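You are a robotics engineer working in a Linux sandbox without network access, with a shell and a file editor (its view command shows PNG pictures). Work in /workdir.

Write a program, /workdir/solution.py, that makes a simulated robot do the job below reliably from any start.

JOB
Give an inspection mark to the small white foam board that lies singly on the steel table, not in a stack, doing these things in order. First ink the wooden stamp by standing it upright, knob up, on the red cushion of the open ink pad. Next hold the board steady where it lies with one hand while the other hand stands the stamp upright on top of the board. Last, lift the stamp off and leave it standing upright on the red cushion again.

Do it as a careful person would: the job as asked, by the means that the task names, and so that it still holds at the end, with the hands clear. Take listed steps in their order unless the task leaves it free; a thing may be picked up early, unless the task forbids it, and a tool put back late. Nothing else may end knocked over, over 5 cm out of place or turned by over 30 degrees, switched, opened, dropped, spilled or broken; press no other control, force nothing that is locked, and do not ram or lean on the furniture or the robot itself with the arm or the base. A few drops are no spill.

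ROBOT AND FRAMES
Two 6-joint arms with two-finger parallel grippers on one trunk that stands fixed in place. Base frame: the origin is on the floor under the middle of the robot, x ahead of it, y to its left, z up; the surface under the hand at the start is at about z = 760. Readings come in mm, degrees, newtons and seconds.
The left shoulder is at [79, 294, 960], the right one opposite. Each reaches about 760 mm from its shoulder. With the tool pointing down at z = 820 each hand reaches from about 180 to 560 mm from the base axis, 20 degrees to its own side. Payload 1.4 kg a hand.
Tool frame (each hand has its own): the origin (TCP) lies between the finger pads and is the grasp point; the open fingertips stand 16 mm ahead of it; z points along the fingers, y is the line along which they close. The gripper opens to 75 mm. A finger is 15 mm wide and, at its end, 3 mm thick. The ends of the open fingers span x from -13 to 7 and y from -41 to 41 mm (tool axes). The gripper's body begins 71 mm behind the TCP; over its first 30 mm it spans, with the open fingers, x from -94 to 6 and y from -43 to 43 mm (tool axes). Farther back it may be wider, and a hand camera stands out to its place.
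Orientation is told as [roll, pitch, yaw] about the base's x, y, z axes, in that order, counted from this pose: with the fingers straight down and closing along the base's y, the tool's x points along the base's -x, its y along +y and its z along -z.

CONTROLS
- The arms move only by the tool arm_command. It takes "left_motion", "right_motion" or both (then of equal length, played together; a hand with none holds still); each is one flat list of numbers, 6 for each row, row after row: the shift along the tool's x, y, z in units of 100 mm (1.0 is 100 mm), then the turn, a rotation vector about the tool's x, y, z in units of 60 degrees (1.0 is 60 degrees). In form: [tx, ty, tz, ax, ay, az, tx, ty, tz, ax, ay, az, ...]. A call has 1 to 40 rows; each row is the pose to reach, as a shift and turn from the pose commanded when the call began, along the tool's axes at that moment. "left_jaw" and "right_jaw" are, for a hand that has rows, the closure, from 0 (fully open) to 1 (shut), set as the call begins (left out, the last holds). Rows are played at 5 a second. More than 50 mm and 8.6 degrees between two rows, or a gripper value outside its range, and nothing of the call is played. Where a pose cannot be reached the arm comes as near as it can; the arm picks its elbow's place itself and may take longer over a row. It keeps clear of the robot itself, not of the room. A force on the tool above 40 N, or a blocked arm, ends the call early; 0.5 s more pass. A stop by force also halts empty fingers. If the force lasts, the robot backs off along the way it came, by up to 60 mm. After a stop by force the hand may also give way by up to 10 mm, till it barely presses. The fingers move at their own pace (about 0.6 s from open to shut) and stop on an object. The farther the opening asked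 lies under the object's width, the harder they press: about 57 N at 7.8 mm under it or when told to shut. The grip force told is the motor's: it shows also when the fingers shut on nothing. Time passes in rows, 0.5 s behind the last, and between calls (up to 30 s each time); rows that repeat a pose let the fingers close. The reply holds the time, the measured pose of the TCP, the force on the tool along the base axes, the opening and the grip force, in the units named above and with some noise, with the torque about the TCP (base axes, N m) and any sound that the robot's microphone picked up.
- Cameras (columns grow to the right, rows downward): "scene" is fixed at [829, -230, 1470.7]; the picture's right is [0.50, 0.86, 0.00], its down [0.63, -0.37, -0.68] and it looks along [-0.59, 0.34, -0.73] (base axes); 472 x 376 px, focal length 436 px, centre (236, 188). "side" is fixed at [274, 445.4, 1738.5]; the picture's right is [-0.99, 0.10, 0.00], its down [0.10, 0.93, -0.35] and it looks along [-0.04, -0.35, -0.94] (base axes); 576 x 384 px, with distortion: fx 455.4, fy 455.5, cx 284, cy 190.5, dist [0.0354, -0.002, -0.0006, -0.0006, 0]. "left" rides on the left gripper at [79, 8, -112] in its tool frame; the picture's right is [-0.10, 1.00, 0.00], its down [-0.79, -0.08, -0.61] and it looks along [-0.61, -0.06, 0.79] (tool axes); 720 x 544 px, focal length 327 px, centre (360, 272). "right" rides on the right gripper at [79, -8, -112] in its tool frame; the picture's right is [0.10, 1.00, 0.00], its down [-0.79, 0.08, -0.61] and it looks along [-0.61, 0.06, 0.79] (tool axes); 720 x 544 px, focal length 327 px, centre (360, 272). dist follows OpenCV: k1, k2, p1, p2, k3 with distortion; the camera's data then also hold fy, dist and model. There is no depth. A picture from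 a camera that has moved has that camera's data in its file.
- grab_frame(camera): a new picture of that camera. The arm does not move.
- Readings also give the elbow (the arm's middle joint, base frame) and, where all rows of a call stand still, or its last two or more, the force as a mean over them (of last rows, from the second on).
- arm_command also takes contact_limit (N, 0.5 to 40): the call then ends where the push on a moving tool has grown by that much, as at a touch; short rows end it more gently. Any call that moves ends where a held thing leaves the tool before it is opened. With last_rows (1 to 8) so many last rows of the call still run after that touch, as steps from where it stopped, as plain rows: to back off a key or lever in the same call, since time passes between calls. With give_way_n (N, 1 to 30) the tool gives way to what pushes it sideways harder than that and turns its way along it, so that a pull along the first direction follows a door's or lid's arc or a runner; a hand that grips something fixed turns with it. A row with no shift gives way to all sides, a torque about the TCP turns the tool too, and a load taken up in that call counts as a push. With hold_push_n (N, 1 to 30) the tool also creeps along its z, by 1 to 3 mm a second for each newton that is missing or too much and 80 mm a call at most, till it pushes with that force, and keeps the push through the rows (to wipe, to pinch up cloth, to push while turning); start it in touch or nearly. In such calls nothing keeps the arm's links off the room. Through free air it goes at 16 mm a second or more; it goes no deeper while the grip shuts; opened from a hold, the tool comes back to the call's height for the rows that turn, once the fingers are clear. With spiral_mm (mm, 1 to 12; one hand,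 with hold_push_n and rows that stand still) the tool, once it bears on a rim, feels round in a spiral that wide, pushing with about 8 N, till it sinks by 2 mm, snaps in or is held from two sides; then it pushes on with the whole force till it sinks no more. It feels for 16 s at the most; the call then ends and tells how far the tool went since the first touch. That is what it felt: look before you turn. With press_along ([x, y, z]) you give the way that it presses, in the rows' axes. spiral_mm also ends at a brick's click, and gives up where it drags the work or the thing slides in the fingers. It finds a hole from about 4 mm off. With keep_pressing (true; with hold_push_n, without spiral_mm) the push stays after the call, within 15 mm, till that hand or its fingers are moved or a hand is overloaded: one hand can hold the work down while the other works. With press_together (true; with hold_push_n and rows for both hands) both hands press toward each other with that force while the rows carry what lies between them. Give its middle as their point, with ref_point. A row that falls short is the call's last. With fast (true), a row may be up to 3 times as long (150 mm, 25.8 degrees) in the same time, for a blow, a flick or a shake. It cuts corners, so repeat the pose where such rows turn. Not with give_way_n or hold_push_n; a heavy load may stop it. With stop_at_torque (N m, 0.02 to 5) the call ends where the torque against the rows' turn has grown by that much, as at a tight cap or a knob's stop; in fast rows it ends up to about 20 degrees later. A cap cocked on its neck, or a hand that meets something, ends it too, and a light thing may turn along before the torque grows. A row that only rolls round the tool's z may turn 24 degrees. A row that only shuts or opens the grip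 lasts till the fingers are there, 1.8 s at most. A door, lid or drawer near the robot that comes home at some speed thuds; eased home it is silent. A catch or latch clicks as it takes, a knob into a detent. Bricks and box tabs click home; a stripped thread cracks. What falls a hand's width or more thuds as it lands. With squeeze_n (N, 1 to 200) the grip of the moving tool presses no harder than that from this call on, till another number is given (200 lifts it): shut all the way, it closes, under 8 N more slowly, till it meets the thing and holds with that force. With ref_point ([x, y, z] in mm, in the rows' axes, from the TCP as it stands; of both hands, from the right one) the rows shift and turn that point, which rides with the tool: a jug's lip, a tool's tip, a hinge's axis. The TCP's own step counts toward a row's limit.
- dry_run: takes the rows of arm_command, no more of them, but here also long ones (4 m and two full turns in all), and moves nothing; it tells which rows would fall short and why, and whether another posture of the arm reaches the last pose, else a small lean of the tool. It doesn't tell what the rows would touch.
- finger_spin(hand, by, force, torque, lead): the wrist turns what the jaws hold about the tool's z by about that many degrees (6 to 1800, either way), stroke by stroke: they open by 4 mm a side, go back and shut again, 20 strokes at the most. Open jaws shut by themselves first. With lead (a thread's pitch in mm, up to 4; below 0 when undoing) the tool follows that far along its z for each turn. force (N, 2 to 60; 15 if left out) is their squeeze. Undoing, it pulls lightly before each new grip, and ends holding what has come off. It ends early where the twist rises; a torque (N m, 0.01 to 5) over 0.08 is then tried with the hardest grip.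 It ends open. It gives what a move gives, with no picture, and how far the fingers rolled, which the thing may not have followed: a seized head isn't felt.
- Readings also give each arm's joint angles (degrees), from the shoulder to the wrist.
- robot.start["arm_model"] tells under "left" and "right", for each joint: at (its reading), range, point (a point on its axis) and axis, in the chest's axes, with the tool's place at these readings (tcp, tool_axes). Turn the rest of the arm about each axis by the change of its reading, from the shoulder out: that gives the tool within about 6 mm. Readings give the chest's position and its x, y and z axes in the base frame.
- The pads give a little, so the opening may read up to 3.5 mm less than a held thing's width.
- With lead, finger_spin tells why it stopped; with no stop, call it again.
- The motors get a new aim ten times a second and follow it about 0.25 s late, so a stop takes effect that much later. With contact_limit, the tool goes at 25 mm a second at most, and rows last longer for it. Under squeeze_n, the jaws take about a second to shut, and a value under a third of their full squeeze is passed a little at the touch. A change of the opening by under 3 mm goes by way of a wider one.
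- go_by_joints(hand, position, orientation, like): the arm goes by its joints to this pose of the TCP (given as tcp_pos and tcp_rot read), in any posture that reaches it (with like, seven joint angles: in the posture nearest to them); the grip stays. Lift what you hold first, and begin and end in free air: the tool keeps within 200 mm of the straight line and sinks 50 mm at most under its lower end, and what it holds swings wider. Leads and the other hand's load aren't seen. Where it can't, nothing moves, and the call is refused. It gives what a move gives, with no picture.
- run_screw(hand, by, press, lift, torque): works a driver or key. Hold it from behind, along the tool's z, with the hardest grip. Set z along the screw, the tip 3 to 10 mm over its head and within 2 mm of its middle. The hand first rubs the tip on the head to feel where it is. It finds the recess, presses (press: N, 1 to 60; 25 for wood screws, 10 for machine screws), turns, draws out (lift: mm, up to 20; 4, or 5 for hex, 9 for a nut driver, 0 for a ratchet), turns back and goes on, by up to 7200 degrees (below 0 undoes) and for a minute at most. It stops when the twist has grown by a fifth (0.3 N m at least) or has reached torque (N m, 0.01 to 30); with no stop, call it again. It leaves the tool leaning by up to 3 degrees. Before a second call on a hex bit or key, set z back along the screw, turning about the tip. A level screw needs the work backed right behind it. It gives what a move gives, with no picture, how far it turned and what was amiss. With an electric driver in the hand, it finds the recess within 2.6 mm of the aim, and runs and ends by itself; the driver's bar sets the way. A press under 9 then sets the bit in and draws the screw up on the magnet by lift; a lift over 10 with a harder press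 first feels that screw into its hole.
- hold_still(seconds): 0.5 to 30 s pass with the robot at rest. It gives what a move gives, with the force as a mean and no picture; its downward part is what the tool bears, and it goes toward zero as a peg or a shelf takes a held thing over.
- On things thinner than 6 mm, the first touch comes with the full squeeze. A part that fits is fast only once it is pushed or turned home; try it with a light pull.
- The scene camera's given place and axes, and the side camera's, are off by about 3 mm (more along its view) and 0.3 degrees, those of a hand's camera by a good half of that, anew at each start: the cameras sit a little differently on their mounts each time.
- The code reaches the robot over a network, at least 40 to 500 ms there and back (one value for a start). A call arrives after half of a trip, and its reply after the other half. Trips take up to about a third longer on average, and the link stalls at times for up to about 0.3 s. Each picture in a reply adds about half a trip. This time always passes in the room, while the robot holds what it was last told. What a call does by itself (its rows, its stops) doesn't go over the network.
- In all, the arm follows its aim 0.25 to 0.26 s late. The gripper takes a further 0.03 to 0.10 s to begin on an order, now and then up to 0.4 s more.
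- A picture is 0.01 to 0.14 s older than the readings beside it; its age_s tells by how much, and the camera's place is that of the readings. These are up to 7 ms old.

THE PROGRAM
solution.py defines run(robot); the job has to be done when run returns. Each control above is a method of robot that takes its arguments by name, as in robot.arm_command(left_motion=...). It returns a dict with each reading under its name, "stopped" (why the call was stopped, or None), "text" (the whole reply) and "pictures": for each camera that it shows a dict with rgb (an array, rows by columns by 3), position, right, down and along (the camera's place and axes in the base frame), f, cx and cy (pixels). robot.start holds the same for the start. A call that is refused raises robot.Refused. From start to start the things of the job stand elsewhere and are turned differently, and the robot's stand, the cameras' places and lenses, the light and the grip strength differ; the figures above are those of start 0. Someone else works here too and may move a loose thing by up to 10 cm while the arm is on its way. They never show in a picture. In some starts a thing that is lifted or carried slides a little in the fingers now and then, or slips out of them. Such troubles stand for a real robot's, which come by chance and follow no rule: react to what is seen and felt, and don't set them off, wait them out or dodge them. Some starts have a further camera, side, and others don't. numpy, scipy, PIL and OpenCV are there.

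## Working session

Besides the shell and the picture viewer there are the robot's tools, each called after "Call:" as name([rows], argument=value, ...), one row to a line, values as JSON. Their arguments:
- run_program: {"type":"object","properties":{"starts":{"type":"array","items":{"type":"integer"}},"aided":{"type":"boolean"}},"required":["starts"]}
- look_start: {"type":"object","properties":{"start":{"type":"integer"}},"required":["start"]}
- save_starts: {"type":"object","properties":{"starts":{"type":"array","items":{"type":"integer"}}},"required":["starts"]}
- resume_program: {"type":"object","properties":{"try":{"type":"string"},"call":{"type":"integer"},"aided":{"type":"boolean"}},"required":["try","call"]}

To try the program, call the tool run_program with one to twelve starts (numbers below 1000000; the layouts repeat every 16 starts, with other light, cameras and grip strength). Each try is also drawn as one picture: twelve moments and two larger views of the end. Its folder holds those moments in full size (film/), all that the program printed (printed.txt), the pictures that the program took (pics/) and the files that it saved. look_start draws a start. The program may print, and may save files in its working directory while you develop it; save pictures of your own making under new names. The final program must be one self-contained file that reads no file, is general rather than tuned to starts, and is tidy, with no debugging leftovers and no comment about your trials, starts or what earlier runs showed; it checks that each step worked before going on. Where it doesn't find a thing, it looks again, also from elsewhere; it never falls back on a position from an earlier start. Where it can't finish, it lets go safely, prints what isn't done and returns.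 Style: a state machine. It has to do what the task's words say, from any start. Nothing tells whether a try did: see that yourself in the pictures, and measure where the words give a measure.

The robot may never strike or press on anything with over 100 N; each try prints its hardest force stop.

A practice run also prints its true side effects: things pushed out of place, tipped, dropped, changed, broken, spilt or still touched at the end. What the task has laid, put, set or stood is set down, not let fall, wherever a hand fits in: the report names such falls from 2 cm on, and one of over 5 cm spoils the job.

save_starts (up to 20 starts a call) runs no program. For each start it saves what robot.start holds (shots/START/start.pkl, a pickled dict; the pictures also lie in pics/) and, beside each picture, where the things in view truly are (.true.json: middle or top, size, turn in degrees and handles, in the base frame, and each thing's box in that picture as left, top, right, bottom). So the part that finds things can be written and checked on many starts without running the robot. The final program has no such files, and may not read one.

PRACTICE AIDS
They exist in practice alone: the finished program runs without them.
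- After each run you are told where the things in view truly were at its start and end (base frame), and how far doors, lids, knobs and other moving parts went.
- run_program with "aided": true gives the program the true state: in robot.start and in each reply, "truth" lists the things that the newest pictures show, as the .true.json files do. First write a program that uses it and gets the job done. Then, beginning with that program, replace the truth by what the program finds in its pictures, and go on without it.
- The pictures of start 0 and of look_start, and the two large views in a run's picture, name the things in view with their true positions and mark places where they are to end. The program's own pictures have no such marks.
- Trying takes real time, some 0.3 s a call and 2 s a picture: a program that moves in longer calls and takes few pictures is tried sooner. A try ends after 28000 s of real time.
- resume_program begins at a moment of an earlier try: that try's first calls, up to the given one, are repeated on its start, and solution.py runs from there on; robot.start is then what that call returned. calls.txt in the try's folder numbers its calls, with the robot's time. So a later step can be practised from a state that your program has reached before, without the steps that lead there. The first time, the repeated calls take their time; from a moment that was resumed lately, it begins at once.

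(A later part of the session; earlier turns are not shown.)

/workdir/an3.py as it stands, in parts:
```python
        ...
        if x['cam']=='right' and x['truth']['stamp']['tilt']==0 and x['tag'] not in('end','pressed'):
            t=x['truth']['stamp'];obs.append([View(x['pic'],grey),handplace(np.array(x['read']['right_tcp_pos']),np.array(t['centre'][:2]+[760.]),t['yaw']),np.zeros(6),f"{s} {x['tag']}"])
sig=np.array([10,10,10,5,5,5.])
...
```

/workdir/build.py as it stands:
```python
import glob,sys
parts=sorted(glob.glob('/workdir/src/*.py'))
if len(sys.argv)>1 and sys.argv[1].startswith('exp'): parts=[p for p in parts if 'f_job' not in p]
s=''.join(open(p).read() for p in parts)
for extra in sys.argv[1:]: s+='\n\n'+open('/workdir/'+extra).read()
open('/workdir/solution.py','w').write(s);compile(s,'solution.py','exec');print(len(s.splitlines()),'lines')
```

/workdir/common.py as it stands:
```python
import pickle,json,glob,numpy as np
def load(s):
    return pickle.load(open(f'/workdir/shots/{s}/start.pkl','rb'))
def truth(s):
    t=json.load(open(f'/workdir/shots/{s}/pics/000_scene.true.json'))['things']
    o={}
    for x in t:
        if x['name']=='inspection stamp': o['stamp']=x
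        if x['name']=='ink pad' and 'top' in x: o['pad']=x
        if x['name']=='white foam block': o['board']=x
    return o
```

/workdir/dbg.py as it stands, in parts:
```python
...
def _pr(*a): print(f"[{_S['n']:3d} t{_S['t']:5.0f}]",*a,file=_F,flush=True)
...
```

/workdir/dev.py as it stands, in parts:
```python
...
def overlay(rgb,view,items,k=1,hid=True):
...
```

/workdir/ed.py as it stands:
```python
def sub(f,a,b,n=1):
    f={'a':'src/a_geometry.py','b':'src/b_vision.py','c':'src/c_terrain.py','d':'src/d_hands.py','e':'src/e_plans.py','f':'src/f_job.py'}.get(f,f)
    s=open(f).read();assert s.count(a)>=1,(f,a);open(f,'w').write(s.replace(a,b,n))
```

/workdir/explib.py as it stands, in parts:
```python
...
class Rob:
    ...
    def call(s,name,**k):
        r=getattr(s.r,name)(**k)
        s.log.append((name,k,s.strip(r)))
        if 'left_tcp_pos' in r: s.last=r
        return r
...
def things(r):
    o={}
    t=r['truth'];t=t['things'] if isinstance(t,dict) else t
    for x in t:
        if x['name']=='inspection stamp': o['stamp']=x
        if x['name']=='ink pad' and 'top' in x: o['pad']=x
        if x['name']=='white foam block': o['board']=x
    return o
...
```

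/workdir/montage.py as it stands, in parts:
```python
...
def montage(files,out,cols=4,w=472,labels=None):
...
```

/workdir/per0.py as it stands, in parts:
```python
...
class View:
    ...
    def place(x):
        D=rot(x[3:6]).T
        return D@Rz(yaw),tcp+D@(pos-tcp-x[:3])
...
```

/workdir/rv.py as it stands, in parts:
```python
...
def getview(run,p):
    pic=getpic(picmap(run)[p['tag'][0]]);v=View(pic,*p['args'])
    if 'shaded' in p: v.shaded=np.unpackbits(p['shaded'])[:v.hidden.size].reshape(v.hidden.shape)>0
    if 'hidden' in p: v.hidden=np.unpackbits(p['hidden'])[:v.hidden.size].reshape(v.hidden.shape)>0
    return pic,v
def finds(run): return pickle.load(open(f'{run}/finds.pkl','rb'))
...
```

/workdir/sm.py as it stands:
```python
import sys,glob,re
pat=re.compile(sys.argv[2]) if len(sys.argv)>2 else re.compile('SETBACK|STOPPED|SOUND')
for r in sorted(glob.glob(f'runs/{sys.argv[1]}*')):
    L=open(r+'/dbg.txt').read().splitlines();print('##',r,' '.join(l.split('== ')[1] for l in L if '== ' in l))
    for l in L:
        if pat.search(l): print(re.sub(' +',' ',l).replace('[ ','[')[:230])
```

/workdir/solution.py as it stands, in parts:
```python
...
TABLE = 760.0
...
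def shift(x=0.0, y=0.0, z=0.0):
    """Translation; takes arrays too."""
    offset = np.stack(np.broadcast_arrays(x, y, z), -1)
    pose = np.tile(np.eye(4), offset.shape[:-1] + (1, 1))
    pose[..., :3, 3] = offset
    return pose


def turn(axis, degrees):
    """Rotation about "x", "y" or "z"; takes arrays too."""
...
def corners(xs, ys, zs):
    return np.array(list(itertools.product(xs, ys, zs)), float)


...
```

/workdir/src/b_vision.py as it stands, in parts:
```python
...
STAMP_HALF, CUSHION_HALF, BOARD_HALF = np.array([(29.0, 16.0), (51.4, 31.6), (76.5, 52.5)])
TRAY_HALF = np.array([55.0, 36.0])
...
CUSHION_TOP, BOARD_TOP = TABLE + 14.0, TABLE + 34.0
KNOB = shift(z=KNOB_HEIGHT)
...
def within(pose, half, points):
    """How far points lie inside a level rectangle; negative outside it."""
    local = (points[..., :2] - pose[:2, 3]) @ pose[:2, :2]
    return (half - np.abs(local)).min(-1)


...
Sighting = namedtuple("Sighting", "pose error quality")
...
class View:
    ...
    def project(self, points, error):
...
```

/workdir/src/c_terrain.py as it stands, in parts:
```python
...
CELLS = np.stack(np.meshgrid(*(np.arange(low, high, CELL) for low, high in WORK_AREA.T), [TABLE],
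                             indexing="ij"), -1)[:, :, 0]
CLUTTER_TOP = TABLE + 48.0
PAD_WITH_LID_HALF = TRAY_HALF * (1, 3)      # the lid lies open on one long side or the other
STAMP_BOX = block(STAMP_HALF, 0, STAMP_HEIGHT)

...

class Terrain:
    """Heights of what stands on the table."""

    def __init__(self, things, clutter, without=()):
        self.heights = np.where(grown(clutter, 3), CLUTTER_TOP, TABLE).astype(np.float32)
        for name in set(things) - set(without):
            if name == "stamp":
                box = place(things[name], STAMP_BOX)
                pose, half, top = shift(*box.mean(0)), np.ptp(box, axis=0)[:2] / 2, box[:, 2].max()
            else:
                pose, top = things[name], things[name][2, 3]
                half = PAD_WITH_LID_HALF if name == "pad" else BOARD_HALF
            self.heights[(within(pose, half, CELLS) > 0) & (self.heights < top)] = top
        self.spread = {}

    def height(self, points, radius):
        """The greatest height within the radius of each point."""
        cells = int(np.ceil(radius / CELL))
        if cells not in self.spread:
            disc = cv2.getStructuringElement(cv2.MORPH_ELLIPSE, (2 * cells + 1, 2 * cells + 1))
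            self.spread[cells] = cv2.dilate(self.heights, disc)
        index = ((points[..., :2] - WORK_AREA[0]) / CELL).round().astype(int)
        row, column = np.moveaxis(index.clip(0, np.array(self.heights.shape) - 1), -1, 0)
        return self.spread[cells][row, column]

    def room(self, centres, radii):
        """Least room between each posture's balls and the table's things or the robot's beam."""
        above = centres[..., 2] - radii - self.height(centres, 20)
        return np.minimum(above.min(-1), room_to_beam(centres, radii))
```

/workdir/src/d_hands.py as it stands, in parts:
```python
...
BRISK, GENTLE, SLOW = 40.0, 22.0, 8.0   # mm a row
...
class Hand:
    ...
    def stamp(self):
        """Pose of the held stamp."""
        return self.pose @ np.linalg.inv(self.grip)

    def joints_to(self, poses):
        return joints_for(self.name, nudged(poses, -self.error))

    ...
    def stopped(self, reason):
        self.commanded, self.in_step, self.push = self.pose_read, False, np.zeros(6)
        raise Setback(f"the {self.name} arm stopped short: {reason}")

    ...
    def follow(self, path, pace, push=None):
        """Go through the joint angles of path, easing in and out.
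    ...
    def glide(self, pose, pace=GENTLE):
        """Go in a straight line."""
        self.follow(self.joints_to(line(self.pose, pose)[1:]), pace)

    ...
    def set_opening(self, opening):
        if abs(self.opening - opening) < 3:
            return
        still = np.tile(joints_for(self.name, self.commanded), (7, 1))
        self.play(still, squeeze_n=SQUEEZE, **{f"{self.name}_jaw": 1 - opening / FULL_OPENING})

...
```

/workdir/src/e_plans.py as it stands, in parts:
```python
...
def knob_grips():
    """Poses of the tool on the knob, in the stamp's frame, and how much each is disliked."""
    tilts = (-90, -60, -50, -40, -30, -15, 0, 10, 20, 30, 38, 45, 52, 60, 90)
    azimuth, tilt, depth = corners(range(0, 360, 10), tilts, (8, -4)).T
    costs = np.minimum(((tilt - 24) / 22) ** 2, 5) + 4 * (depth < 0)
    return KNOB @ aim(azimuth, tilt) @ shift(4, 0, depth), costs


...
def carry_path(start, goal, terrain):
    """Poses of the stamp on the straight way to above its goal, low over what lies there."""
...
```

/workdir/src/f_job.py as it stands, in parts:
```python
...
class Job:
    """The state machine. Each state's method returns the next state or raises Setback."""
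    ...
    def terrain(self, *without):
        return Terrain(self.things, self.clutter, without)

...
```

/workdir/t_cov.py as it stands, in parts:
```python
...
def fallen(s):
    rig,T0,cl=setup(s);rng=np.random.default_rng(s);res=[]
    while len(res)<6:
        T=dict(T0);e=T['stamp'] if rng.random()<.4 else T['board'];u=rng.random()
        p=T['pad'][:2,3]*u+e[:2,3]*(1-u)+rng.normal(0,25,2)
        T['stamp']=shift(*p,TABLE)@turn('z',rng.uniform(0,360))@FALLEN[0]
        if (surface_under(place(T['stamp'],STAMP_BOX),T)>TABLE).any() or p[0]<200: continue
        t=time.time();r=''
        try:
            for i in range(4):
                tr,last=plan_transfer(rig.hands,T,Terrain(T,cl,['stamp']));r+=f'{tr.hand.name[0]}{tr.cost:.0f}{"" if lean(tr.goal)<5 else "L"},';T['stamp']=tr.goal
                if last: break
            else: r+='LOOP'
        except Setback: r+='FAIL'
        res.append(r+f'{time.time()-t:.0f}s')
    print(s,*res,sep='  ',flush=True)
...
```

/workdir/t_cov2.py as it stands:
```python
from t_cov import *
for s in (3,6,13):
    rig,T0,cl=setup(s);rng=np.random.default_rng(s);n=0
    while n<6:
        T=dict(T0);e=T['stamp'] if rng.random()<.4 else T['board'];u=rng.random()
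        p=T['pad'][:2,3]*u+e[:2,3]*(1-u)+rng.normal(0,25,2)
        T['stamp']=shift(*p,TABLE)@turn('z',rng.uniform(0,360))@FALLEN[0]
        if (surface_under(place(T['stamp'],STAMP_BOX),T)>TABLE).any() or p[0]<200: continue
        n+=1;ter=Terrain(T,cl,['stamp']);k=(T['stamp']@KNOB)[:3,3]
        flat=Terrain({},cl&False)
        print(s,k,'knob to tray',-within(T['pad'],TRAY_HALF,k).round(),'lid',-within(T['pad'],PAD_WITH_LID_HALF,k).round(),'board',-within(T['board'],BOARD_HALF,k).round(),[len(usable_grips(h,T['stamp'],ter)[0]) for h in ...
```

```bash
cd /workdir && python - <<'EOF'
from ed import sub
sub('e','''    tilts = (-90, -60, -50, -40, -30, -15, 0, 10, 20, 30, 38, 45, 52, 60, 90)
    azimuth, tilt, depth = corners(range(0, 360, 10), tilts, (8, -4)).T
''','''    on_upright = corners(range(0, 360, 10), (-40, -30, -15, 0, 10, 20, 30, 38, 45, 52), (8, -4))
    on_fallen = corners(range(0, 360, 90), np.r_[-130:-45:7, 46:131:7], (4, -4))
    azimuth, tilt, depth = np.vstack([on_upright, on_fallen]).T
''')
s=open('src/c_terrain.py').read()
a=s.index('        for name in set(things)');b=s.index('        self.spread = {}')
s=s[:a]+'''        for name in set(things) - set(without):
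            for pose, half, top in footprints(name, things[name]):
                self.heights[(within(pose, half, CELLS) > 0) & (self.heights < top)] = top
'''+s[b:]
open('src/c_terrain.py','w').write(s)
sub('c','''PAD_WITH_LID_HALF = TRAY_HALF * (1, 3)      # the lid lies open on one long side or the other
''','''LID_TOP = TABLE + 3.0       # the pad's lid lies open on one long side or the other
''')
sub('c','''class Terrain:''','''def footprints(name, pose):
    """The rectangles (pose, half size, top) that a thing takes up."""
    if name == "stamp":
        box = place(pose, STAMP_BOX)
        return [(shift(*box.mean(0)), np.ptp(box, axis=0)[:2] / 2, box[:, 2].max())]
    if name == "pad":
        return [(pose, TRAY_HALF, CUSHION_TOP), (pose, TRAY_HALF * (1, 3), LID_TOP)]
    return [(pose, BOARD_HALF, BOARD_TOP)]


class Terrain:''')
sub('c','''        above = centres[..., 2] - radii - self.height(centres, 20)
''','''        ground = np.where(radii > 10, self.height(centres, 20), self.height(centres, 10))
        above = centres[..., 2] - radii - ground
''')
sub('t_cov2.py',"PAD_WITH_LID_HALF","TRAY_HALF*(1,3)")
sub('t_cov.py',"while len(res)<6","while len(res)<4")
EOF
python t_cov2.py; time timeout 520 python t_cov.py fallen
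```

```text
3 [369.1  -1.6 776.0] knob to tray 142.0 lid 70.0 board 106.0 [7, 19] [7, 23] 38
3 [ 236.9   96.3  776.0] knob to tray 47.0 lid -4.0 board 259.0 [6, 5] [7, 5] 38
3 [ 537.1   83.4  776.0] knob to tray 195.0 lid 195.0 board 35.0 [0, 0] [5, 2] 38
3 [ 359.3   89.1  776.0] knob to tray 52.0 lid 17.0 board 139.0 [8, 12] [8, 14] 38
3 [ 384.4   50.7  776.0] knob to tray 90.0 lid 43.0 board 104.0 [8, 12] [8, 13] 38
3 [ 469.7   57.3  776.0] knob to tray 128.0 lid 128.0 board 24.0 [6, 4] [6, 4] 38
6 [ 201.6  113.4  776.0] knob to tray 112.0 lid 40.0 board 96.0 [4, 4] [6, 8] 18
6 [ 381.0  132.9  776.0] knob to tray 83.0 lid 83.0 board 60.0 [9, 0] [9, 0] 18
6 [ 246.0  178.9  776.0] knob to tray 36.0 lid -36.0 board 115.0 [0, 0] [7, 0] 18
6 [ 245.0  127.9  776.0] knob to tray 70.0 lid -2.0 board 78.0 [8, 2] [10, 2] 18
6 [ 292.2  170.3  776.0] knob to tray 7.0 lid -4.0 board 77.0 [11, 4] [16, 5] 18
6 [ 273.0   94.9  776.0] knob to tray 72.0 lid 39.0 board 34.0 [0, 0] [15, 3] 18
13 [ 399.8   93.6  776.0] knob to tray 53.0 lid 53.0 board 101.0 [9, 6] [9, 6] 40
13 [ 436.8   57.9  776.0] knob to tray 85.0 lid 85.0 board 50.0 [7, 0] [19, 5] 40
13 [ 450.9  121.1  776.0] knob to tray 21.0 lid 21.0 board 80.0 [9, 0] [9, 0] 40
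13 [ 473.2  162.5  776.0] knob to tray 27.0 lid -23.0 board 89.0 [0, 0] [20, 2] 40
13 [ 522.7  182.7  776.0] knob to tray 74.0 lid 2.0 board 73.0 [9, 0] [11, 0] 40
13 [ 389.1  132.7  776.0] knob to tray 16.0 lid 16.0 board 135.0 [21, 4] [23, 4] 40
0  FAIL8s  l10,l0,6s  FAIL6s  l8,l0,8s
1  l19L,l7,18s  r13,l0,9s  l11,l0,7s  r11,l0,7s
2  r7,8s  FAIL7s  l8,l0,9s  l9,l0,8s
3  r12,8s  l20L,l8,17s  FAIL7s  r9,8s
5  l10,l0,6s  r11,l0,6s  r11,l0,5s  r13,l0,6s
4  l12,l0,9s  FAIL10s  l19L,r7,15s  l20L,r7,19s
6  r22L,r8,l0,11s  l19L,l7,l0,8s  FAIL4s  l20L,l7,l0,10s
7  r8,6s  FAIL6s  l20L,r7,7s  FAIL6s
8  r7,6s  l20L,l8,l0,13s  l9,l0,5s  l20L,r7,6s
9  r9,12s  r14,9s  r11,10s  r18L,r7,19s
11  l9,5s  l21L,l7,11s  r11,l0,5s  r13,l0,6s
10  r11,l0,11s  r9,r0,15s  r19L,r8,r0,22s  r9,r0,12s
13  l11,l0,9s  l9,10s  l12,l0,9s  FAIL8s
12  l18L,l7,12s  l9,7s  l20L,l7,14s  l20L,l7,14s
15  r11,l0,9s  r12,l0,8s  l20L,r7,l0,16s  l18L,l7,7s
14  r7,l0,10s  r7,l0,9s  l8,l0,8s  l19L,l7,l0,15s
real	5m7.254s
user	9m58.193s
sys	0m1.138s
```

```bash
cd /workdir && python t_plan.py | cut -c1-170; cat > mkflt.py <<'EOF'
import sys,json
from common import load
tab=[]
for a in sys.argv[1:]:
    s,f=a.split('=');d=load(int(s));tab.append((list(map(float,list(d['left_tcp_pos'])+list(d['right_tcp_pos']))),f.split(',')))
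open('flt.py','w').write('_TAB='+repr(tab)+'''
_FL={}
_ji=Job.__init__
def _j(self,robot):
    _ji(self,robot);p=np.r_[robot.start['left_tcp_pos'],robot.start['right_tcp_pos']]
    d,f=min((np.linalg.norm(p-k),f) for k,f in _TAB);_FL['f']=f if d<3 else [];_FL['n']=0;_pr('FAULTS',_FL['f'])
    if 'noside' in _FL['f']: self.rig.fixed_cameras=['scene']
    if 'blind' in _FL['f']: self.rig.fixed_cameras=[]
Job.__init__=_j
_carry=Job.carry
def _k(self,hand,goal):
    _FL['n']+=1
    for f in _FL['f']:
        if f.startswith('drop%d'%_FL['n']):
            _,share,axis,ang=f.split(':');path=carry_path(hand.stamp,goal,self.terrain());path=path[:max(1,int(len(path)*float(share)))]
            hand.follow(hand.joints_to(path@hand.grip),GENTLE)
            if float(ang): hand.glide(shift(z=4)@hand.stamp@KNOB@turn(axis,float(ang))@np.linalg.inv(KNOB)@hand.grip)
            hand.set_opening(70);hand.glide(shift(z=35)@hand.pose);hand.set_opening(0);_pr('INJECTED DROP');hand.stopped('injected')
    return _carry(self,hand,goal)
Job.carry=_k
''')
EOF
python mkflt.py 16=noside 9=drop1:0.4:x:0 11=drop1:0.3:x:35 13=drop2:0.45:x:-35 && python build.py dbg.py flt.py
```

```text
0 l c0.3 [-129.0   30.0]->[-52.0] 0.1s | l 2.1 [-83.0  45.0] [24.0 -8.0] hold [-58.0  33.0] [-78.0   0.0  -0.0  -0.0] room 33.0 3.8s
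1 l c0.1 [-65.0  30.0]->[ 41.0] 0.0s | l 2.7 [-12.0  30.0] [-24.0  -8.0] hold [ 58.0  33.0] [ 108.0   40.0    0.0   40.0] room 34.0 2.5s
2 l c0.1 [-70.0  30.0]->[ 15.0] 0.1s | l 2.0 [  5.0  20.0] [ 24.0   8.0] hold [-58.0  33.0] [ 110.0   40.0    0.0   40.0] room 36.0 2.8s
3 l c0.0 [-7.0 20.0]->[-41.0] 0.1s | l 3.6 [-55.0  38.0] [-24.0   8.0] hold [ 58.0 -33.0] [ 75.0  40.0   0.0 -40.0] room 31.0 3.4s
4 r c0.4 [ 59.0  38.0]->[ 39.0] 0.1s | l 3.8 [-44.0  38.0] [ 24.0   8.0] hold [-58.0 -33.0] [ 56.0  50.0   0.0 -50.0] room 28.0 2.4s
5 l c0.0 [-26.0  20.0]->[-50.0] 0.1s | l 2.7 [-89.0  38.0] [ 24.0   8.0] hold [-58.0 -33.0] [ 86.0  40.0   0.0 -40.0] room 32.0 4.1s
6 l c0.0 [-89.0  20.0]->[-48.0] 0.1s | l 1.9 [-58.0  30.0] [-24.0  -8.0] hold [ 58.0 -33.0] [ 117.0   40.0    0.0   40.0] room 36.0 7.5s
7 l c0.0 [-43.0  20.0]->[ 39.0] 0.1s | l 1.4 [-45.0  45.0] [-24.0  -8.0] hold [ 58.0  33.0] [ 30.0  10.0   0.0 -10.0] room 38.0 5.0s
8 l c0.0 [-85.0  20.0]->[ 35.0] 0.1s | l 2.2 [-49.0  38.0] [24.0 -8.0] hold [-58.0  33.0] [ 96.0  40.0   0.0 -40.0] room 36.0 6.7s
9 l c0.0 [-39.0  20.0]->[-34.0] 0.1s | l 2.2 [-73.0  38.0] [24.0 -8.0] hold [-58.0  33.0] [ 72.0  40.0   0.0 -40.0] room 36.0 3.5s
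10 r c0.0 [-28.0  20.0]->[ 96.0] 0.1s | r 2.9 [ 43.0  38.0] [ 24.0   8.0] hold [-58.0 -33.0] [-62.0  40.0   0.0 -40.0] room 28.0 3.9s
11 l c0.5 [-75.0  38.0]->[ 52.0] 0.1s | l 1.5 [-55.0  45.0] [-24.0   8.0] hold [ 58.0 -33.0] [ 20.0  10.0   0.0 -10.0] room 34.0 4.5s
12 l c0.0 [-104.0   20.0]->[-29.0] 0.0s | l 1.4 [-61.0  45.0] [24.0 -8.0] hold [-58.0  33.0] [ 19.0  10.0   0.0 -10.0] room 38.0 2.6s
13 l c0.0 [-22.0  20.0]->[-26.0] 0.1s | l 2.2 [-60.0  45.0] [24.0 -8.0] hold [-58.0  33.0] [ 50.0  30.0   0.0 -30.0] room 33.0 2.5s
14 r c0.1 [-39.0  30.0]->[ 102.0] 0.0s | l 4.0 [-90.0  52.0] [-24.0  -8.0] hold [ 58.0  33.0] [ 80.0  30.0   0.0 -30.0] room 39.0 3.4s
15 l c0.1 [-51.0  30.0]->[-59.0] 0.1s | l 1.8 [-74.0  38.0] [-24.0  -8.0] hold [ 58.0  33.0] [  1.0  10.0   0.0 -10.0] room 28.0 0.8s
1608 lines
```

Call:
run_program(starts=[16,9,11,13], aided=true)

```text
start 16: the program ran to its end; ended at 168 s after 85 calls; force stops 0; side effects: none; picture: runs/018_start16/film.png
truly, at the start (base frame, mm): inspection stamp middle [221.0, -30.0, 798.0], turned 1.0 degrees; ink pad top [307.0, 349.0, 774.0], turned -102.0 degrees; white foam block middle [443.0, -60.0, 777.0], turned 117.0 degrees; ink pad middle [342.0, 342.0, 768.0], turned -102.0 degrees; count key middle [439.0, -208.0, 797.0], slid to -0.0 (shut 0.0, open 5.0); zero key middle [439.0, -247.0, 797.0], slid to -0.0 (shut 0.0, open 5.0); tally counter middle [455.0, -225.0, 783.0], turned -90.0 degrees; second hooked bottom flap middle [493.0, 458.0, 789.0], turned to 3.7 degrees (shut 90.0, open 0.0); second hooked bottom flap middle [480.0, 456.0, 773.0], turned to 2.5 degrees (shut 90.0, open 0.0); second hooked bottom flap middle [491.0, 460.0, 786.0], turned to 3.5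 degrees (shut 90.0, open 0.0); second hooked bottom flap middle [509.0, 457.0, 791.0], turned to 2.5 degrees (shut 90.0, open 0.0); second hooked bottom flap middle [490.0, 462.0, 783.0], turned to 2.7 degrees (shut 90.0, open 0.0); second hooked bottom flap middle [523.0, 453.0, 798.0], turned to 3.6 degrees (shut 90.0, open 0.0); second hooked bottom flap middle [489.0, 463.0, 779.0], turned to 2.5 degrees (shut 90.0, open 0.0); second hooked bottom flap middle [488.0, 465.0, 776.0], turned to 2.3 degrees (shut 90.0, open 0.0); second hooked bottom flap middle [520.0, 461.0, 795.0], turned to 3.2 degrees (shut 90.0, open 0.0)
truly, at the end (base frame, mm): inspection stamp middle [308.0, 351.0, 812.0], turned 78.0 degrees; ink pad top [309.0, 351.0, 774.0], turned -102.0 degrees; white foam block middle [442.0, -60.0, 777.0], turned 116.0 degrees; ink pad middle [345.0, 343.0, 768.0], turned -102.0 degrees; check scale tare button middle [446.0, -461.0, 779.0], slid to -0.0 (shut 0.0, open 2.0); zero key middle [439.0, -247.0, 797.0], slid to -0.0 (shut 0.0, open 5.0); second hooked bottom flap middle [493.0, 458.0, 789.0], turned to 3.7 degrees (shut 90.0, open 0.0); second hooked bottom flap middle [491.0, 460.0, 786.0], turned to 3.5 degrees (shut 90.0, open 0.0); second hooked bottom flap middle [480.0, 456.0, 773.0], turned to 2.5 degrees (shut 90.0, open 0.0); bottom tongue flap middle [489.0, 480.0, 791.0], turned to -3.5 degrees (shut 90.0, open 0.0); bottom tongue flap middle [487.0, 481.0, 788.0], turned to -3.8 degrees (shut 90.0, open 0.0); second hooked bottom flap middle [490.0, 462.0, 783.0], turned to 2.7 degrees (shut 90.0, open 0.0); second hooked bottom flap middle [489.0, 463.0, 779.0], turned to 2.5 degrees (shut 90.0, open 0.0); bottom tongue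 flap middle [478.0, 478.0, 775.0], turned to -2.6 degrees (shut 90.0, open 0.0); bottom tongue flap middle [486.0, 483.0, 785.0], turned to -3.2 degrees (shut 90.0, open 0.0); second hooked bottom flap middle [482.0, 458.0, 770.0], turned to 2.2 degrees (shut 90.0, open 0.0)
truly, parts that move: count key slides from 0 (shut) to 5 (open) mm: -0 at the start, -0 to -0 on the way, -0 at the end; zero key slides from 0 (shut) to 5 (open) mm: -0 at the start, -0 to -0 on the way, -0 at the end; second hooked bottom flap turns from 90 (shut) to 0 (open) degrees: 3.7 at the start, 3.7 to 3.7 on the way, 3.7 at the end; second hooked bottom flap turns from 90 (shut) to 0 (open) degrees: 2.5 at the start, 2.5 to 2.5 on the way, 2.5 at the end; second hooked bottom flap turns from 90 (shut) to 0 (open) degrees: 3.5 at the start, 3.5 to 3.5 on the way, 3.5 at the end; second hooked bottom flap turns from 90 (shut) to 0 (open) degrees: 2.5 at the start, 2.5 to 2.5 on the way, 2.5 at the end; second hooked bottom flap turns from 90 (shut) to 0 (open) degrees: 2.7 at the start, 2.7 to 2.7 on the way, 2.7 at the end; second hooked bottom flap turns from 90 (shut) to 0 (open) degrees: 3.6 at the start, 3.6 to 3.6 on the way, 3.6 at the end
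The board is marked, and the stamp stands on its cushion.

start 9: the program ran to its end; ended at 178 s after 47 calls; force stops 0; side effects: stamp tipped; inspection stamp was let fall 4 cm into its place; picture: runs/018_start9/film.png
truly, at the start (base frame, mm): inspection stamp middle [269.0, -109.0, 798.0], turned -159.0 degrees; ink pad top [321.0, 32.0, 774.0], turned 26.0 degrees; white foam block middle [536.0, -35.0, 777.0], turned 147.0 degrees; ink pad middle [305.0, 65.0, 768.0], turned 26.0 degrees; count key middle [489.0, -308.0, 797.0], slid to -0.0 (shut 0.0, open 5.0); zero key middle [489.0, -347.0, 797.0], slid to -0.0 (shut 0.0, open 5.0); tally counter middle [505.0, -325.0, 783.0], turned -90.0 degrees; second hooked bottom flap middle [530.0, 356.0, 773.0], turned to 2.5 degrees (shut 90.0, open 0.0); second hooked bottom flap middle [543.0, 358.0, 789.0], turned to 3.7 degrees (shut 90.0, open 0.0); second hooked bottom flap middle [541.0, 360.0, 786.0], turned to 3.5 degrees (shut 90.0, open 0.0); second hooked bottom flap middle [532.0, 358.0, 770.0], turned to 2.2 degrees (shut 90.0, open 0.0); second hooked bottom flap middle [540.0, 362.0, 783.0], turned to 2.7 degrees (shut 90.0, open 0.0); second hooked bottom flap middle [539.0, 363.0, 779.0], turned to 2.5 degrees (shut 90.0, open 0.0); second hooked bottom flap middle [534.0, 360.0, 767.0], turned to 2.0 degrees (shut 90.0, open 0.0); second hooked bottom flap middle [538.0, 365.0, 776.0], turned to 2.3 degrees (shut 90.0, open 0.0); second hooked bottom flap middle [559.0, 357.0, 791.0], turned to 2.5 degrees (shut 90.0, open 0.0)
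truly, at the end (base frame, mm): inspection stamp middle [259.0, -13.0, 776.0], turned -161.0 degrees; ink pad top [321.0, 34.0, 774.0], turned 26.0 degrees; white foam block middle [536.0, -35.0, 777.0], turned 147.0 degrees; zero key middle [489.0, -347.0, 797.0], slid to -0.0 (shut 0.0, open 5.0); count key middle [489.0, -308.0, 797.0], slid to -0.0 (shut 0.0, open 5.0); tally counter middle [505.0, -325.0, 783.0], turned -90.0 degrees; bottom tongue flap middle [539.0, 380.0, 791.0], turned to -3.5 degrees (shut 90.0, open 0.0); bottom tongue flap middle [528.0, 378.0, 775.0], turned to -2.6 degrees (shut 90.0, open 0.0); second hooked bottom flap middle [530.0, 356.0, 773.0], turned to 2.5 degrees (shut 90.0, open 0.0); second hooked bottom flap middle [543.0, 358.0, 789.0], turned to 3.7 degrees (shut 90.0, open 0.0); second hooked bottom flap middle [541.0, 360.0, 786.0], turned to 3.5 degrees (shut 90.0, open 0.0); second hooked bottom flap middle [540.0, 362.0, 783.0], turned to 2.7 degrees (shut 90.0, open 0.0); bottom tongue flap middle [552.0, 378.0, 794.0], turned to -3.7 degrees (shut 90.0, open 0.0); second hooked bottom flap middle [538.0, 365.0, 776.0], turned to 2.3 degrees (shut 90.0, open 0.0); check scale tare button middle [496.0, -561.0, 779.0], slid to -0.0 (shut 0.0, open 2.0); bottom tongue flap middle [562.0, 381.0, 797.0], turned to -3.7 degrees (shut 90.0, open 0.0)
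truly, parts that move: count key slides from 0 (shut) to 5 (open) mm: -0 at the start, -0 to -0 on the way, -0 at the end; zero key slides from 0 (shut) to 5 (open) mm: -0 at the start, -0 to -0 on the way, -0 at the end; second hooked bottom flap turns from 90 (shut) to 0 (open) degrees: 2.5 at the start, 2.5 to 2.5 on the way, 2.5 at the end; second hooked bottom flap turns from 90 (shut) to 0 (open) degrees: 3.7 at the start, 3.7 to 3.7 on the way, 3.7 at the end; second hooked bottom flap turns from 90 (shut) to 0 (open) degrees: 3.5 at the start, 3.5 to 3.5 on the way, 3.5 at the end; second hooked bottom flap turns from 90 (shut) to 0 (open) degrees: 2.2 at the start, 2.2 to 2.2 on the way, 2.2 at the end; second hooked bottom flap turns from 90 (shut) to 0 (open) degrees: 2.7 at the start, 2.7 to 2.7 on the way, 2.7 at the end; second hooked bottom flap turns from 90 (shut) to 0 (open) degrees: 2.5 at the start, 2.5 to 2.5 on the way, 2.5 at the end
Could not ink the stamp on the cushion: the left arm stopped short: injected.
Could not take the stamp: no hand can take the stamp where it lies.
Could not take the stamp: no hand can take the stamp where it lies.
Could not take the stamp: no hand can take the stamp where it lies.
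Could not take the stamp: no hand can take the stamp where it lies.
Could not take the stamp: no hand can take the stamp where it lies.
Could not take the stamp: no hand can take the stamp where it lies.
Could not take the stamp: no hand can take the stamp where it lies.
Could not take the stamp: no hand can take the stamp where it lies.
Could not take the stamp: no hand can take the stamp where it lies.
Could not take the stamp: no hand can take the stamp where it lies.
Could not take the stamp: no hand can take the stamp where it lies.
Could not take the stamp: no hand can take the stamp where it lies.
Not done: ink the stamp on the cushion; stand the stamp on the held board; leave the stamp on the cushion.

start 11: the program ran to its end; ended at 200 s after 106 calls; force stops 0; side effects: none; picture: runs/018_start11/film.png
truly, at the start (base frame, mm): inspection stamp middle [434.0, -161.0, 798.0], turned 15.0 degrees; ink pad top [390.0, 252.0, 774.0], turned -38.0 degrees; white foam block middle [421.0, 15.0, 777.0], turned -25.0 degrees; ink pad middle [412.0, 281.0, 768.0], turned -38.0 degrees; check scale tare button middle [496.0, -511.0, 779.0], slid to -0.0 (shut 0.0, open 2.0); zero key middle [489.0, -297.0, 797.0], slid to -0.0 (shut 0.0, open 5.0); count key middle [489.0, -258.0, 797.0], slid to -0.0 (shut 0.0, open 5.0); gold label sticker middle [495.0, -595.0, 760.0], turned -90.0 degrees; tally counter middle [505.0, -275.0, 783.0], turned -90.0 degrees; second hooked bottom flap middle [530.0, 406.0, 773.0], turned to 2.5 degrees (shut 90.0, open 0.0); second hooked bottom flap middle [543.0, 408.0, 789.0], turned to 3.7 degrees (shut 90.0, open 0.0); second hooked bottom flap middle [541.0, 410.0, 786.0], turned to 3.5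 degrees (shut 90.0, open 0.0); second hooked bottom flap middle [540.0, 412.0, 783.0], turned to 2.7 degrees (shut 90.0, open 0.0); second hooked bottom flap middle [539.0, 413.0, 779.0], turned to 2.5 degrees (shut 90.0, open 0.0); second hooked bottom flap middle [559.0, 407.0, 791.0], turned to 2.5 degrees (shut 90.0, open 0.0); second hooked bottom flap middle [538.0, 415.0, 776.0], turned to 2.3 degrees (shut 90.0, open 0.0)
truly, at the end (base frame, mm): inspection stamp middle [389.0, 253.0, 812.0], turned 142.0 degrees; ink pad top [392.0, 252.0, 774.0], turned -38.0 degrees; white foam block middle [437.0, 82.0, 777.0], turned -23.0 degrees; ink pad middle [414.0, 280.0, 768.0], turned -38.0 degrees; zero key middle [489.0, -297.0, 797.0], slid to -0.0 (shut 0.0, open 5.0); count key middle [489.0, -258.0, 797.0], slid to -0.0 (shut 0.0, open 5.0); tally counter middle [505.0, -275.0, 783.0], turned -90.0 degrees; check scale tare button middle [496.0, -511.0, 779.0], slid to -0.0 (shut 0.0, open 2.0); bottom tongue flap middle [539.0, 430.0, 791.0], turned to -3.5 degrees (shut 90.0, open 0.0); bottom tongue flap middle [537.0, 431.0, 788.0], turned to -3.8 degrees (shut 90.0, open 0.0); second hooked bottom flap middle [530.0, 406.0, 773.0], turned to 2.5 degrees (shut 90.0, open 0.0); bottom tongue flap middle [528.0, 428.0, 775.0], turned to -2.6 degrees (shut 90.0, open 0.0); bottom tongue flap middle [536.0, 433.0, 785.0], turned to -3.2 degrees (shut 90.0, open 0.0); second hooked bottom flap middle [543.0, 408.0, 789.0], turned to 3.7 degrees (shut 90.0, open 0.0); second hooked bottom flap middle [541.0, 410.0, 786.0], turned to 3.5 degrees (shut 90.0, open 0.0); bottom tongue flap middle [535.0, 435.0, 781.0], turned to -2.5 degrees (shut 90.0, open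 0.0)
truly, parts that move: check scale tare button slides from 0 (shut) to 2 (open) mm: -0 at the start, -0 to -0 on the way, -0 at the end; zero key slides from 0 (shut) to 5 (open) mm: -0 at the start, -0 to -0 on the way, -0 at the end; count key slides from 0 (shut) to 5 (open) mm: -0 at the start, -0 to -0 on the way, -0 at the end; second hooked bottom flap turns from 90 (shut) to 0 (open) degrees: 2.5 at the start, 2.5 to 2.5 on the way, 2.5 at the end; second hooked bottom flap turns from 90 (shut) to 0 (open) degrees: 3.7 at the start, 3.7 to 3.7 on the way, 3.7 at the end; second hooked bottom flap turns from 90 (shut) to 0 (open) degrees: 3.5 at the start, 3.5 to 3.5 on the way, 3.5 at the end; second hooked bottom flap turns from 90 (shut) to 0 (open) degrees: 2.7 at the start, 2.7 to 2.7 on the way, 2.7 at the end; second hooked bottom flap turns from 90 (shut) to 0 (open) degrees: 2.5 at the start, 2.5 to 2.5 on the way, 2.5 at the end
Could not ink the stamp on the cushion: the left arm does not reach.
The board is marked, and the stamp stands on its cushion.

start 13: the program ran to its end; ended at 217 s after 79 calls; force stops 0; side effects: stamp tipped; inspection stamp was let fall 5 cm into its place; picture: runs/018_start13/film.png
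truly, at the start (base frame, mm): inspection stamp middle [395.0, -15.0, 798.0], turned -92.0 degrees; ink pad top [414.0, 201.0, 774.0], turned -96.0 degrees; white foam block middle [550.0, -4.0, 777.0], turned 140.0 degrees; ink pad middle [450.0, 197.0, 768.0], turned -96.0 degrees; count key middle [489.0, -258.0, 797.0], slid to -0.0 (shut 0.0, open 5.0); zero key middle [489.0, -297.0, 797.0], slid to -0.0 (shut 0.0, open 5.0); tally counter middle [505.0, -275.0, 783.0], turned -90.0 degrees; second hooked bottom flap middle [530.0, 406.0, 773.0], turned to 2.5 degrees (shut 90.0, open 0.0); second hooked bottom flap middle [543.0, 408.0, 789.0], turned to 3.7 degrees (shut 90.0, open 0.0); second hooked bottom flap middle [541.0, 410.0, 786.0], turned to 3.5 degrees (shut 90.0, open 0.0); second hooked bottom flap middle [532.0, 408.0, 770.0], turned to 2.2 degrees (shut 90.0, open 0.0); second hooked bottom flap middle [540.0, 412.0, 783.0], turned to 2.7 degrees (shut 90.0, open 0.0); second hooked bottom flap middle [539.0, 413.0, 779.0], turned to 2.5 degrees (shut 90.0, open 0.0); second hooked bottom flap middle [559.0, 407.0, 791.0], turned to 2.5 degrees (shut 90.0, open 0.0); second hooked bottom flap middle [534.0, 410.0, 767.0], turned to 2.0 degrees (shut 90.0, open 0.0); second hooked bottom flap middle [538.0, 415.0, 776.0], turned to 2.3 degrees (shut 90.0, open 0.0)
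truly, at the end (base frame, mm): inspection stamp middle [517.0, 84.0, 797.0], turned -141.0 degrees; ink pad top [414.0, 201.0, 774.0], turned -95.0 degrees; white foam block middle [550.0, -5.0, 777.0], turned 140.0 degrees; zero key middle [489.0, -297.0, 797.0], slid to -0.0 (shut 0.0, open 5.0); count key middle [489.0, -258.0, 797.0], slid to -0.0 (shut 0.0, open 5.0); bottom tongue flap middle [539.0, 430.0, 791.0], turned to -3.5 degrees (shut 90.0, open 0.0); bottom tongue flap middle [528.0, 428.0, 775.0], turned to -2.6 degrees (shut 90.0, open 0.0); second hooked bottom flap middle [530.0, 406.0, 773.0], turned to 2.5 degrees (shut 90.0, open 0.0); second hooked bottom flap middle [543.0, 408.0, 789.0], turned to 3.7 degrees (shut 90.0, open 0.0); check scale tare button middle [496.0, -511.0, 779.0], slid to -0.0 (shut 0.0, open 2.0); bottom tongue flap middle [552.0, 428.0, 794.0], turned to -3.7 degrees (shut 90.0, open 0.0); tally counter middle [505.0, -275.0, 783.0], turned -90.0 degrees; ink pad middle [450.0, 197.0, 768.0], turned -95.0 degrees; second hooked bottom flap middle [559.0, 407.0, 791.0], turned to 2.5 degrees (shut 90.0, open 0.0); bottom tongue flap middle [565.0, 424.0, 800.0], turned to -3.5 degrees (shut 90.0, open 0.0); second hooked bottom flap middle [573.0, 403.0, 798.0], turned to 3.6 degrees (shut 90.0, open 0.0)
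truly, parts that move: count key slides from 0 (shut) to 5 (open) mm: -0 at the start, -0 to -0 on the way, -0 at the end; zero key slides from 0 (shut) to 5 (open) mm: -0 at the start, -0 to -0 on the way, -0 at the end; second hooked bottom flap turns from 90 (shut) to 0 (open) degrees: 2.5 at the start, 2.5 to 2.5 on the way, 2.5 at the end; second hooked bottom flap turns from 90 (shut) to 0 (open) degrees: 3.7 at the start, 3.7 to 3.7 on the way, 3.7 at the end; second hooked bottom flap turns from 90 (shut) to 0 (open) degrees: 3.5 at the start, 3.5 to 3.5 on the way, 3.5 at the end; second hooked bottom flap turns from 90 (shut) to 0 (open) degrees: 2.2 at the start, 2.2 to 2.2 on the way, 2.2 at the end; second hooked bottom flap turns from 90 (shut) to 0 (open) degrees: 2.7 at the start, 2.7 to 2.7 on the way, 2.7 at the end; second hooked bottom flap turns from 90 (shut) to 0 (open) degrees: 2.5 at the start, 2.5 to 2.5 on the way, 2.5 at the end
Could not stand the stamp on the held board: the left arm stopped short: injected.
Could not take the stamp: no hand can take the stamp where it lies.
Could not take the stamp: no hand can take the stamp where it lies.
Could not take the stamp: no hand can take the stamp where it lies.
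Could not take the stamp: no hand can take the stamp where it lies.
Could not take the stamp: no hand can take the stamp where it lies.
Could not take the stamp: no hand can take the stamp where it lies.
Could not take the stamp: no hand can take the stamp where it lies.
Could not take the stamp: no hand can take the stamp where it lies.
Could not take the stamp: no hand can take the stamp where it lies.
Could not take the stamp: no hand can take the stamp where it lies.
Could not take the stamp: no hand can take the stamp where it lies.
Could not take the stamp: no hand can take the stamp where it lies.
Not done: stand the stamp on the held board; leave the stamp on the cushion.
```

```bash
cd /workdir && python sm.py 018 'SETBACK|STOPPED|SOUND|FAULT|INJ'
```

```text
## runs/018_start11 survey fetch ink recover survey fetch ink hold hold mark put_back survey
[0 t 0] FAULTS ['drop1:0.3:x:35']
[16 t 29] !! SETBACK ink the left arm does not reach
## runs/018_start13 survey fetch ink hold mark recover survey fetch recover survey fetch recover survey fetch recover survey fetch recover survey fetch recover survey fetch recover survey fetch recover survey fetch recover survey fetch recover survey fetch recover survey fetch recover survey fetch give_up
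[0 t 0] FAULTS ['drop2:0.45:x:-35']
[49 t 93] INJECTED DROP
[49 t 93] !! SETBACK mark the left arm stopped short: injected
[57 t 113] !! SETBACK fetch no hand can take the stamp where it lies
[59 t 113] !! SETBACK fetch no hand can take the stamp where it lies
[61 t 113] !! SETBACK fetch no hand can take the stamp where it lies
[63 t 113] !! SETBACK fetch no hand can take the stamp where it lies
[65 t 113] !! SETBACK fetch no hand can take the stamp where it lies
[67 t 113] !! SETBACK fetch no hand can take the stamp where it lies
[69 t 113] !! SETBACK fetch no hand can take the stamp where it lies
[71 t 113] !! SETBACK fetch no hand can take the stamp where it lies
[73 t 113] !! SETBACK fetch no hand can take the stamp where it lies
[75 t 113] !! SETBACK fetch no hand can take the stamp where it lies
[77 t 113] !! SETBACK fetch no hand can take the stamp where it lies
[79 t 113] !! SETBACK fetch no hand can take the stamp where it lies
## runs/018_start16 survey fetch ink hold mark put_back survey
[0 t 0] FAULTS ['noside']
## runs/018_start9 survey fetch ink recover survey fetch recover survey fetch recover survey fetch recover survey fetch recover survey fetch recover survey fetch recover survey fetch recover survey fetch recover survey fetch recover survey fetch recover survey fetch recover survey fetch give_up
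[0 t 0] FAULTS ['drop1:0.4:x:0']
[20 t 39] INJECTED DROP
[20 t 39] !! SETBACK ink the left arm stopped short: injected
[25 t 48] !! SETBACK fetch no hand can take the stamp where it lies
[27 t 48] !! SETBACK fetch no hand can take the stamp where it lies
[29 t 48] !! SETBACK fetch no hand can take the stamp where it lies
[31 t 48] !! SETBACK fetch no hand can take the stamp where it lies
[33 t 48] !! SETBACK fetch no hand can take the stamp where it lies
[35 t 48] !! SETBACK fetch no hand can take the stamp where it lies
[37 t 48] !! SETBACK fetch no hand can take the stamp where it lies
[39 t 48] !! SETBACK fetch no hand can take the stamp where it lies
[41 t 48] !! SETBACK fetch no hand can take the stamp where it lies
[43 t 48] !! SETBACK fetch no hand can take the stamp where it lies
[45 t 48] !! SETBACK fetch no hand can take the stamp where it lies
[47 t 48] !! SETBACK fetch no hand can take the stamp where it lies
```

```bash
cd /workdir && python sm.py 018_start9 'find.*stamp' | sed -n 5,8p;  python sm.py 018_start13 'find.*stamp' | sed -n 7,10p; python sm.py 018_start16 'find|travel' | head -24; python sm.py 014_start11; python sm.py 013_start1[16]; python - <<'EOF'
from rv import *
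ims=[]
for run,cs in (('runs/018_start9',(24,25)),('runs/018_start13',(56,57))):
  for c in cs:
    ps=[p for p in finds(run) if p['tag'][0]==c];pic,v=getview(run,ps[0]);s=[Sighting(*p['result']) for p in ps if p['name']=='stamp'][0]
    u=v.project(np.array(ps[0]['truth']['stamp']['centre'],float),np.zeros(6))*5
    im=overlay(pic['rgb'],v,[('stamp',s)],k=5,hid=False);x,y=(u-240).clip(0).astype(int);ims.append(cv2.convertScaleAbs(im[y:y+480,x:x+480],alpha=1.5))
montage(ims,'view/m.png',4,480,[1,2,3,4])
EOF
```

```text
[11 t 21] find (11, 'left') stamp q0.97 [260.0 -121.5 760.1] yaw 22 lean 0.1 err [3.8 6.7 -7.7 4.8 0.3 -1.1] 0.2s | true [269.0, -109.0, 798.0] yaw -159.0 tilt 0 foot 760.0
[25 t 48] find (24, 'scene') stamp q0.81 [266.3 -49.6 775.6] yaw -162 lean 88.1 err 0.8s | true [259.0, -13.0, 776.0] yaw -161.0 tilt 91 foot 759.0
[25 t 48] find (25, 'side') stamp q0.97 [272.9 -54.2 775.8] yaw -160 lean 93.0 err 0.6s | true [259.0, -13.0, 776.0] yaw -161.0 tilt 91 foot 759.0
[27 t 48] find (26, 'scene') stamp q0.81 [266.3 -50.2 775.5] yaw -161 lean 90.5 err 0.6s | true [259.0, -13.0, 776.0] yaw -161.0 tilt 91 foot 759.0
[40 t 74] find (40, 'left') stamp q0.92 [411.6 200.3 774.0] yaw 84 lean 0.1 err [2.1 1.1 3.7 1.1 -2.4 -2.3] 0.1s | true [410.0, 201.0, 812.0] yaw -94.0 tilt 0 foot 774.0
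[57 t 113] find (56, 'scene') stamp q0.84 [517.5 123.4 790.1] yaw -81 lean 88.7 err 0.5s | true [517.0, 84.0, 797.0] yaw -141.0 tilt 45 foot 759.0
[57 t 113] find (57, 'side') stamp q0.56 [498.1 106.6 776.0] yaw 35 lean 99.6 err 0.7s | true [517.0, 84.0, 797.0] yaw -141.0 tilt 45 foot 759.0
[59 t 113] find (58, 'scene') stamp q0.84 [517.1 123.2 789.9] yaw -86 lean 88.6 err 0.8s | true [517.0, 84.0, 797.0] yaw -141.0 tilt 45 foot 759.0
## runs/018_start16 survey fetch ink hold mark put_back survey
[2 t 4] l travel [-1.2 0.0 -0.5 -0.1 0.2 -0.2] q [20.0 -1.0 104.0 70.0 -1.0 5.0]
[4 t 8] r travel [-0.5 1.1 -0.8 0.1 0.2 -0.1] q [-20.0 -1.0 104.0 69.0 1.0 -5.0]
[5 t 8] find (5, 'scene') board q0.27 [579.4 449.8 794.0] yaw 41 lean 0.0 err 0.2s | true [443.0, -60.0, 777.0] yaw 117.0 tilt 0 foot 760.0
[5 t 8] find (5, 'scene') pad q0.98 [302.9 349.8 774.0] yaw 78 lean 0.0 err 0.1s | true [307.0, 349.0, 774.0] yaw -102.0 tilt None foot 0
[5 t 8] find (5, 'scene') stamp q0.66 [216.3 -27.1 760.0] yaw 161 lean 0.0 err 0.7s | true [221.0, -30.0, 798.0] yaw 1.0 tilt 0 foot 760.0
[6 t 11] l travel [0.2 0.5 -0.9 0.2 0.0 0.1] q [-0.0 -4.0 106.0 69.0 0.0 -0.0]
[7 t 11] find (7, 'left') board q0.91 [436.9 -62.9 794.0] yaw 116 lean 0.0 err [0.0 -0.0 -0.4 1.3 0.4 0.0] 0.1s | true [443.0, -60.0, 777.0] yaw 117.0 tilt 0 foot 760.0
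[8 t 13] l travel [-0.9 -0.6 -0.1 -0.1 0.4 -0.1] q [20.0 -1.0 104.0 70.0 -1.0 5.0]
[9 t 15] l travel [-0.1 -0.4 1.0 -0.2 0.1 0.1] q [0.0 -4.0 105.0 69.0 -0.0 -0.0]
[10 t 15] find (10, 'left') stamp q0.00 None err [0.0 0.0 0.0 0.0 0.0 0.0] 0.0s | true [221.0, -30.0, 798.0] yaw 1.0 tilt 0 foot 760.0
[11 t 17] l travel [-0.6 0.4 0.1 -0.1 -0.0 -0.0] q [20.0 -1.0 104.0 69.0 -1.0 5.0]
[12 t 19] r travel [0.6 0.0 -1.1 -0.0 0.0 -0.1] q [-0.0 -4.0 106.0 68.0 -0.0 0.0]
[13 t 19] find (13, 'right') stamp q0.00 None err [0.0 0.0 0.0 0.0 0.0 0.0] 0.0s | true [221.0, -30.0, 798.0] yaw 1.0 tilt 0 foot 760.0
[14 t 21] r travel [-0.9 0.0 0.0 0.1 0.4 -0.0] q [-20.0 -1.0 104.0 70.0 1.0 -5.0]
[15 t 25] l travel [-0.2 0.1 1.0 0.1 -0.0 0.1] q [-34.0 12.0 88.0 70.0 1.0 -5.0]
[16 t 25] find (16, 'left') stamp q0.97 [217.1 -33.0 759.9] yaw -0 lean 0.5 err [-0.0 -0.0 4.5 2.0 -0.5 0.0] 0.2s | true [221.0, -30.0, 798.0] yaw 1.0 tilt 0 foot 760.0
[17 t 29] l travel [0.9 -0.6 -0.9 0.0 -0.1 -0.1] q [20.0 -1.0 104.0 69.0 -1.0 5.0]
[20 t 42] l travel [-1.2 2.1 -2.0 0.5 0.1 0.1] q [-53.0 16.0 106.0 52.0 -29.0 76.0]
[21 t 42] find (21, 'left') stamp q0.97 [217.0 -37.1 760.0] yaw -0 lean 0.1 err [0.1 2.3 1.1 3.6 -1.9 -0.3] 0.1s | true [221.0, -30.0, 798.0] yaw 1.0 tilt 0 foot 760.0
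[23 t 44] find (23, 'left') stamp q0.91 [216.2 -38.1 760.1] yaw -1 lean 0.0 err [0.5 2.9 -1.1 3.4 -2.0 -0.1] 0.2s | true [221.0, -30.0, 798.0] yaw 1.0 tilt 0 foot 760.0
[29 t 57] find (29, 'left') pad q0.82 [307.6 350.7 773.9] yaw 78 lean 0.1 err [-2.1 2.4 0.7 0.6 3.0 -0.2] 0.2s | true [307.0, 349.0, 774.0] yaw -102.0 tilt None foot 0
[37 t 77] l travel [-0.0 -0.4 -0.2 -0.0 -0.0 -0.2] q [20.0 -3.0 106.0 66.0 -2.0 5.0]
[38 t 81] r travel [0.3 -0.1 1.9 0.0 -0.3 -0.0] q [22.0 41.0 67.0 72.0 -0.0 31.0]
## runs/014_start11 survey fetch ink hold mark put_back survey
## runs/013_start11 survey fetch ink hold recover survey hold mark put_back survey
[37 t 72] !! SETBACK hold the fingertips do not bear on the board
## runs/013_start16 survey fetch ink hold hold mark put_back survey
```

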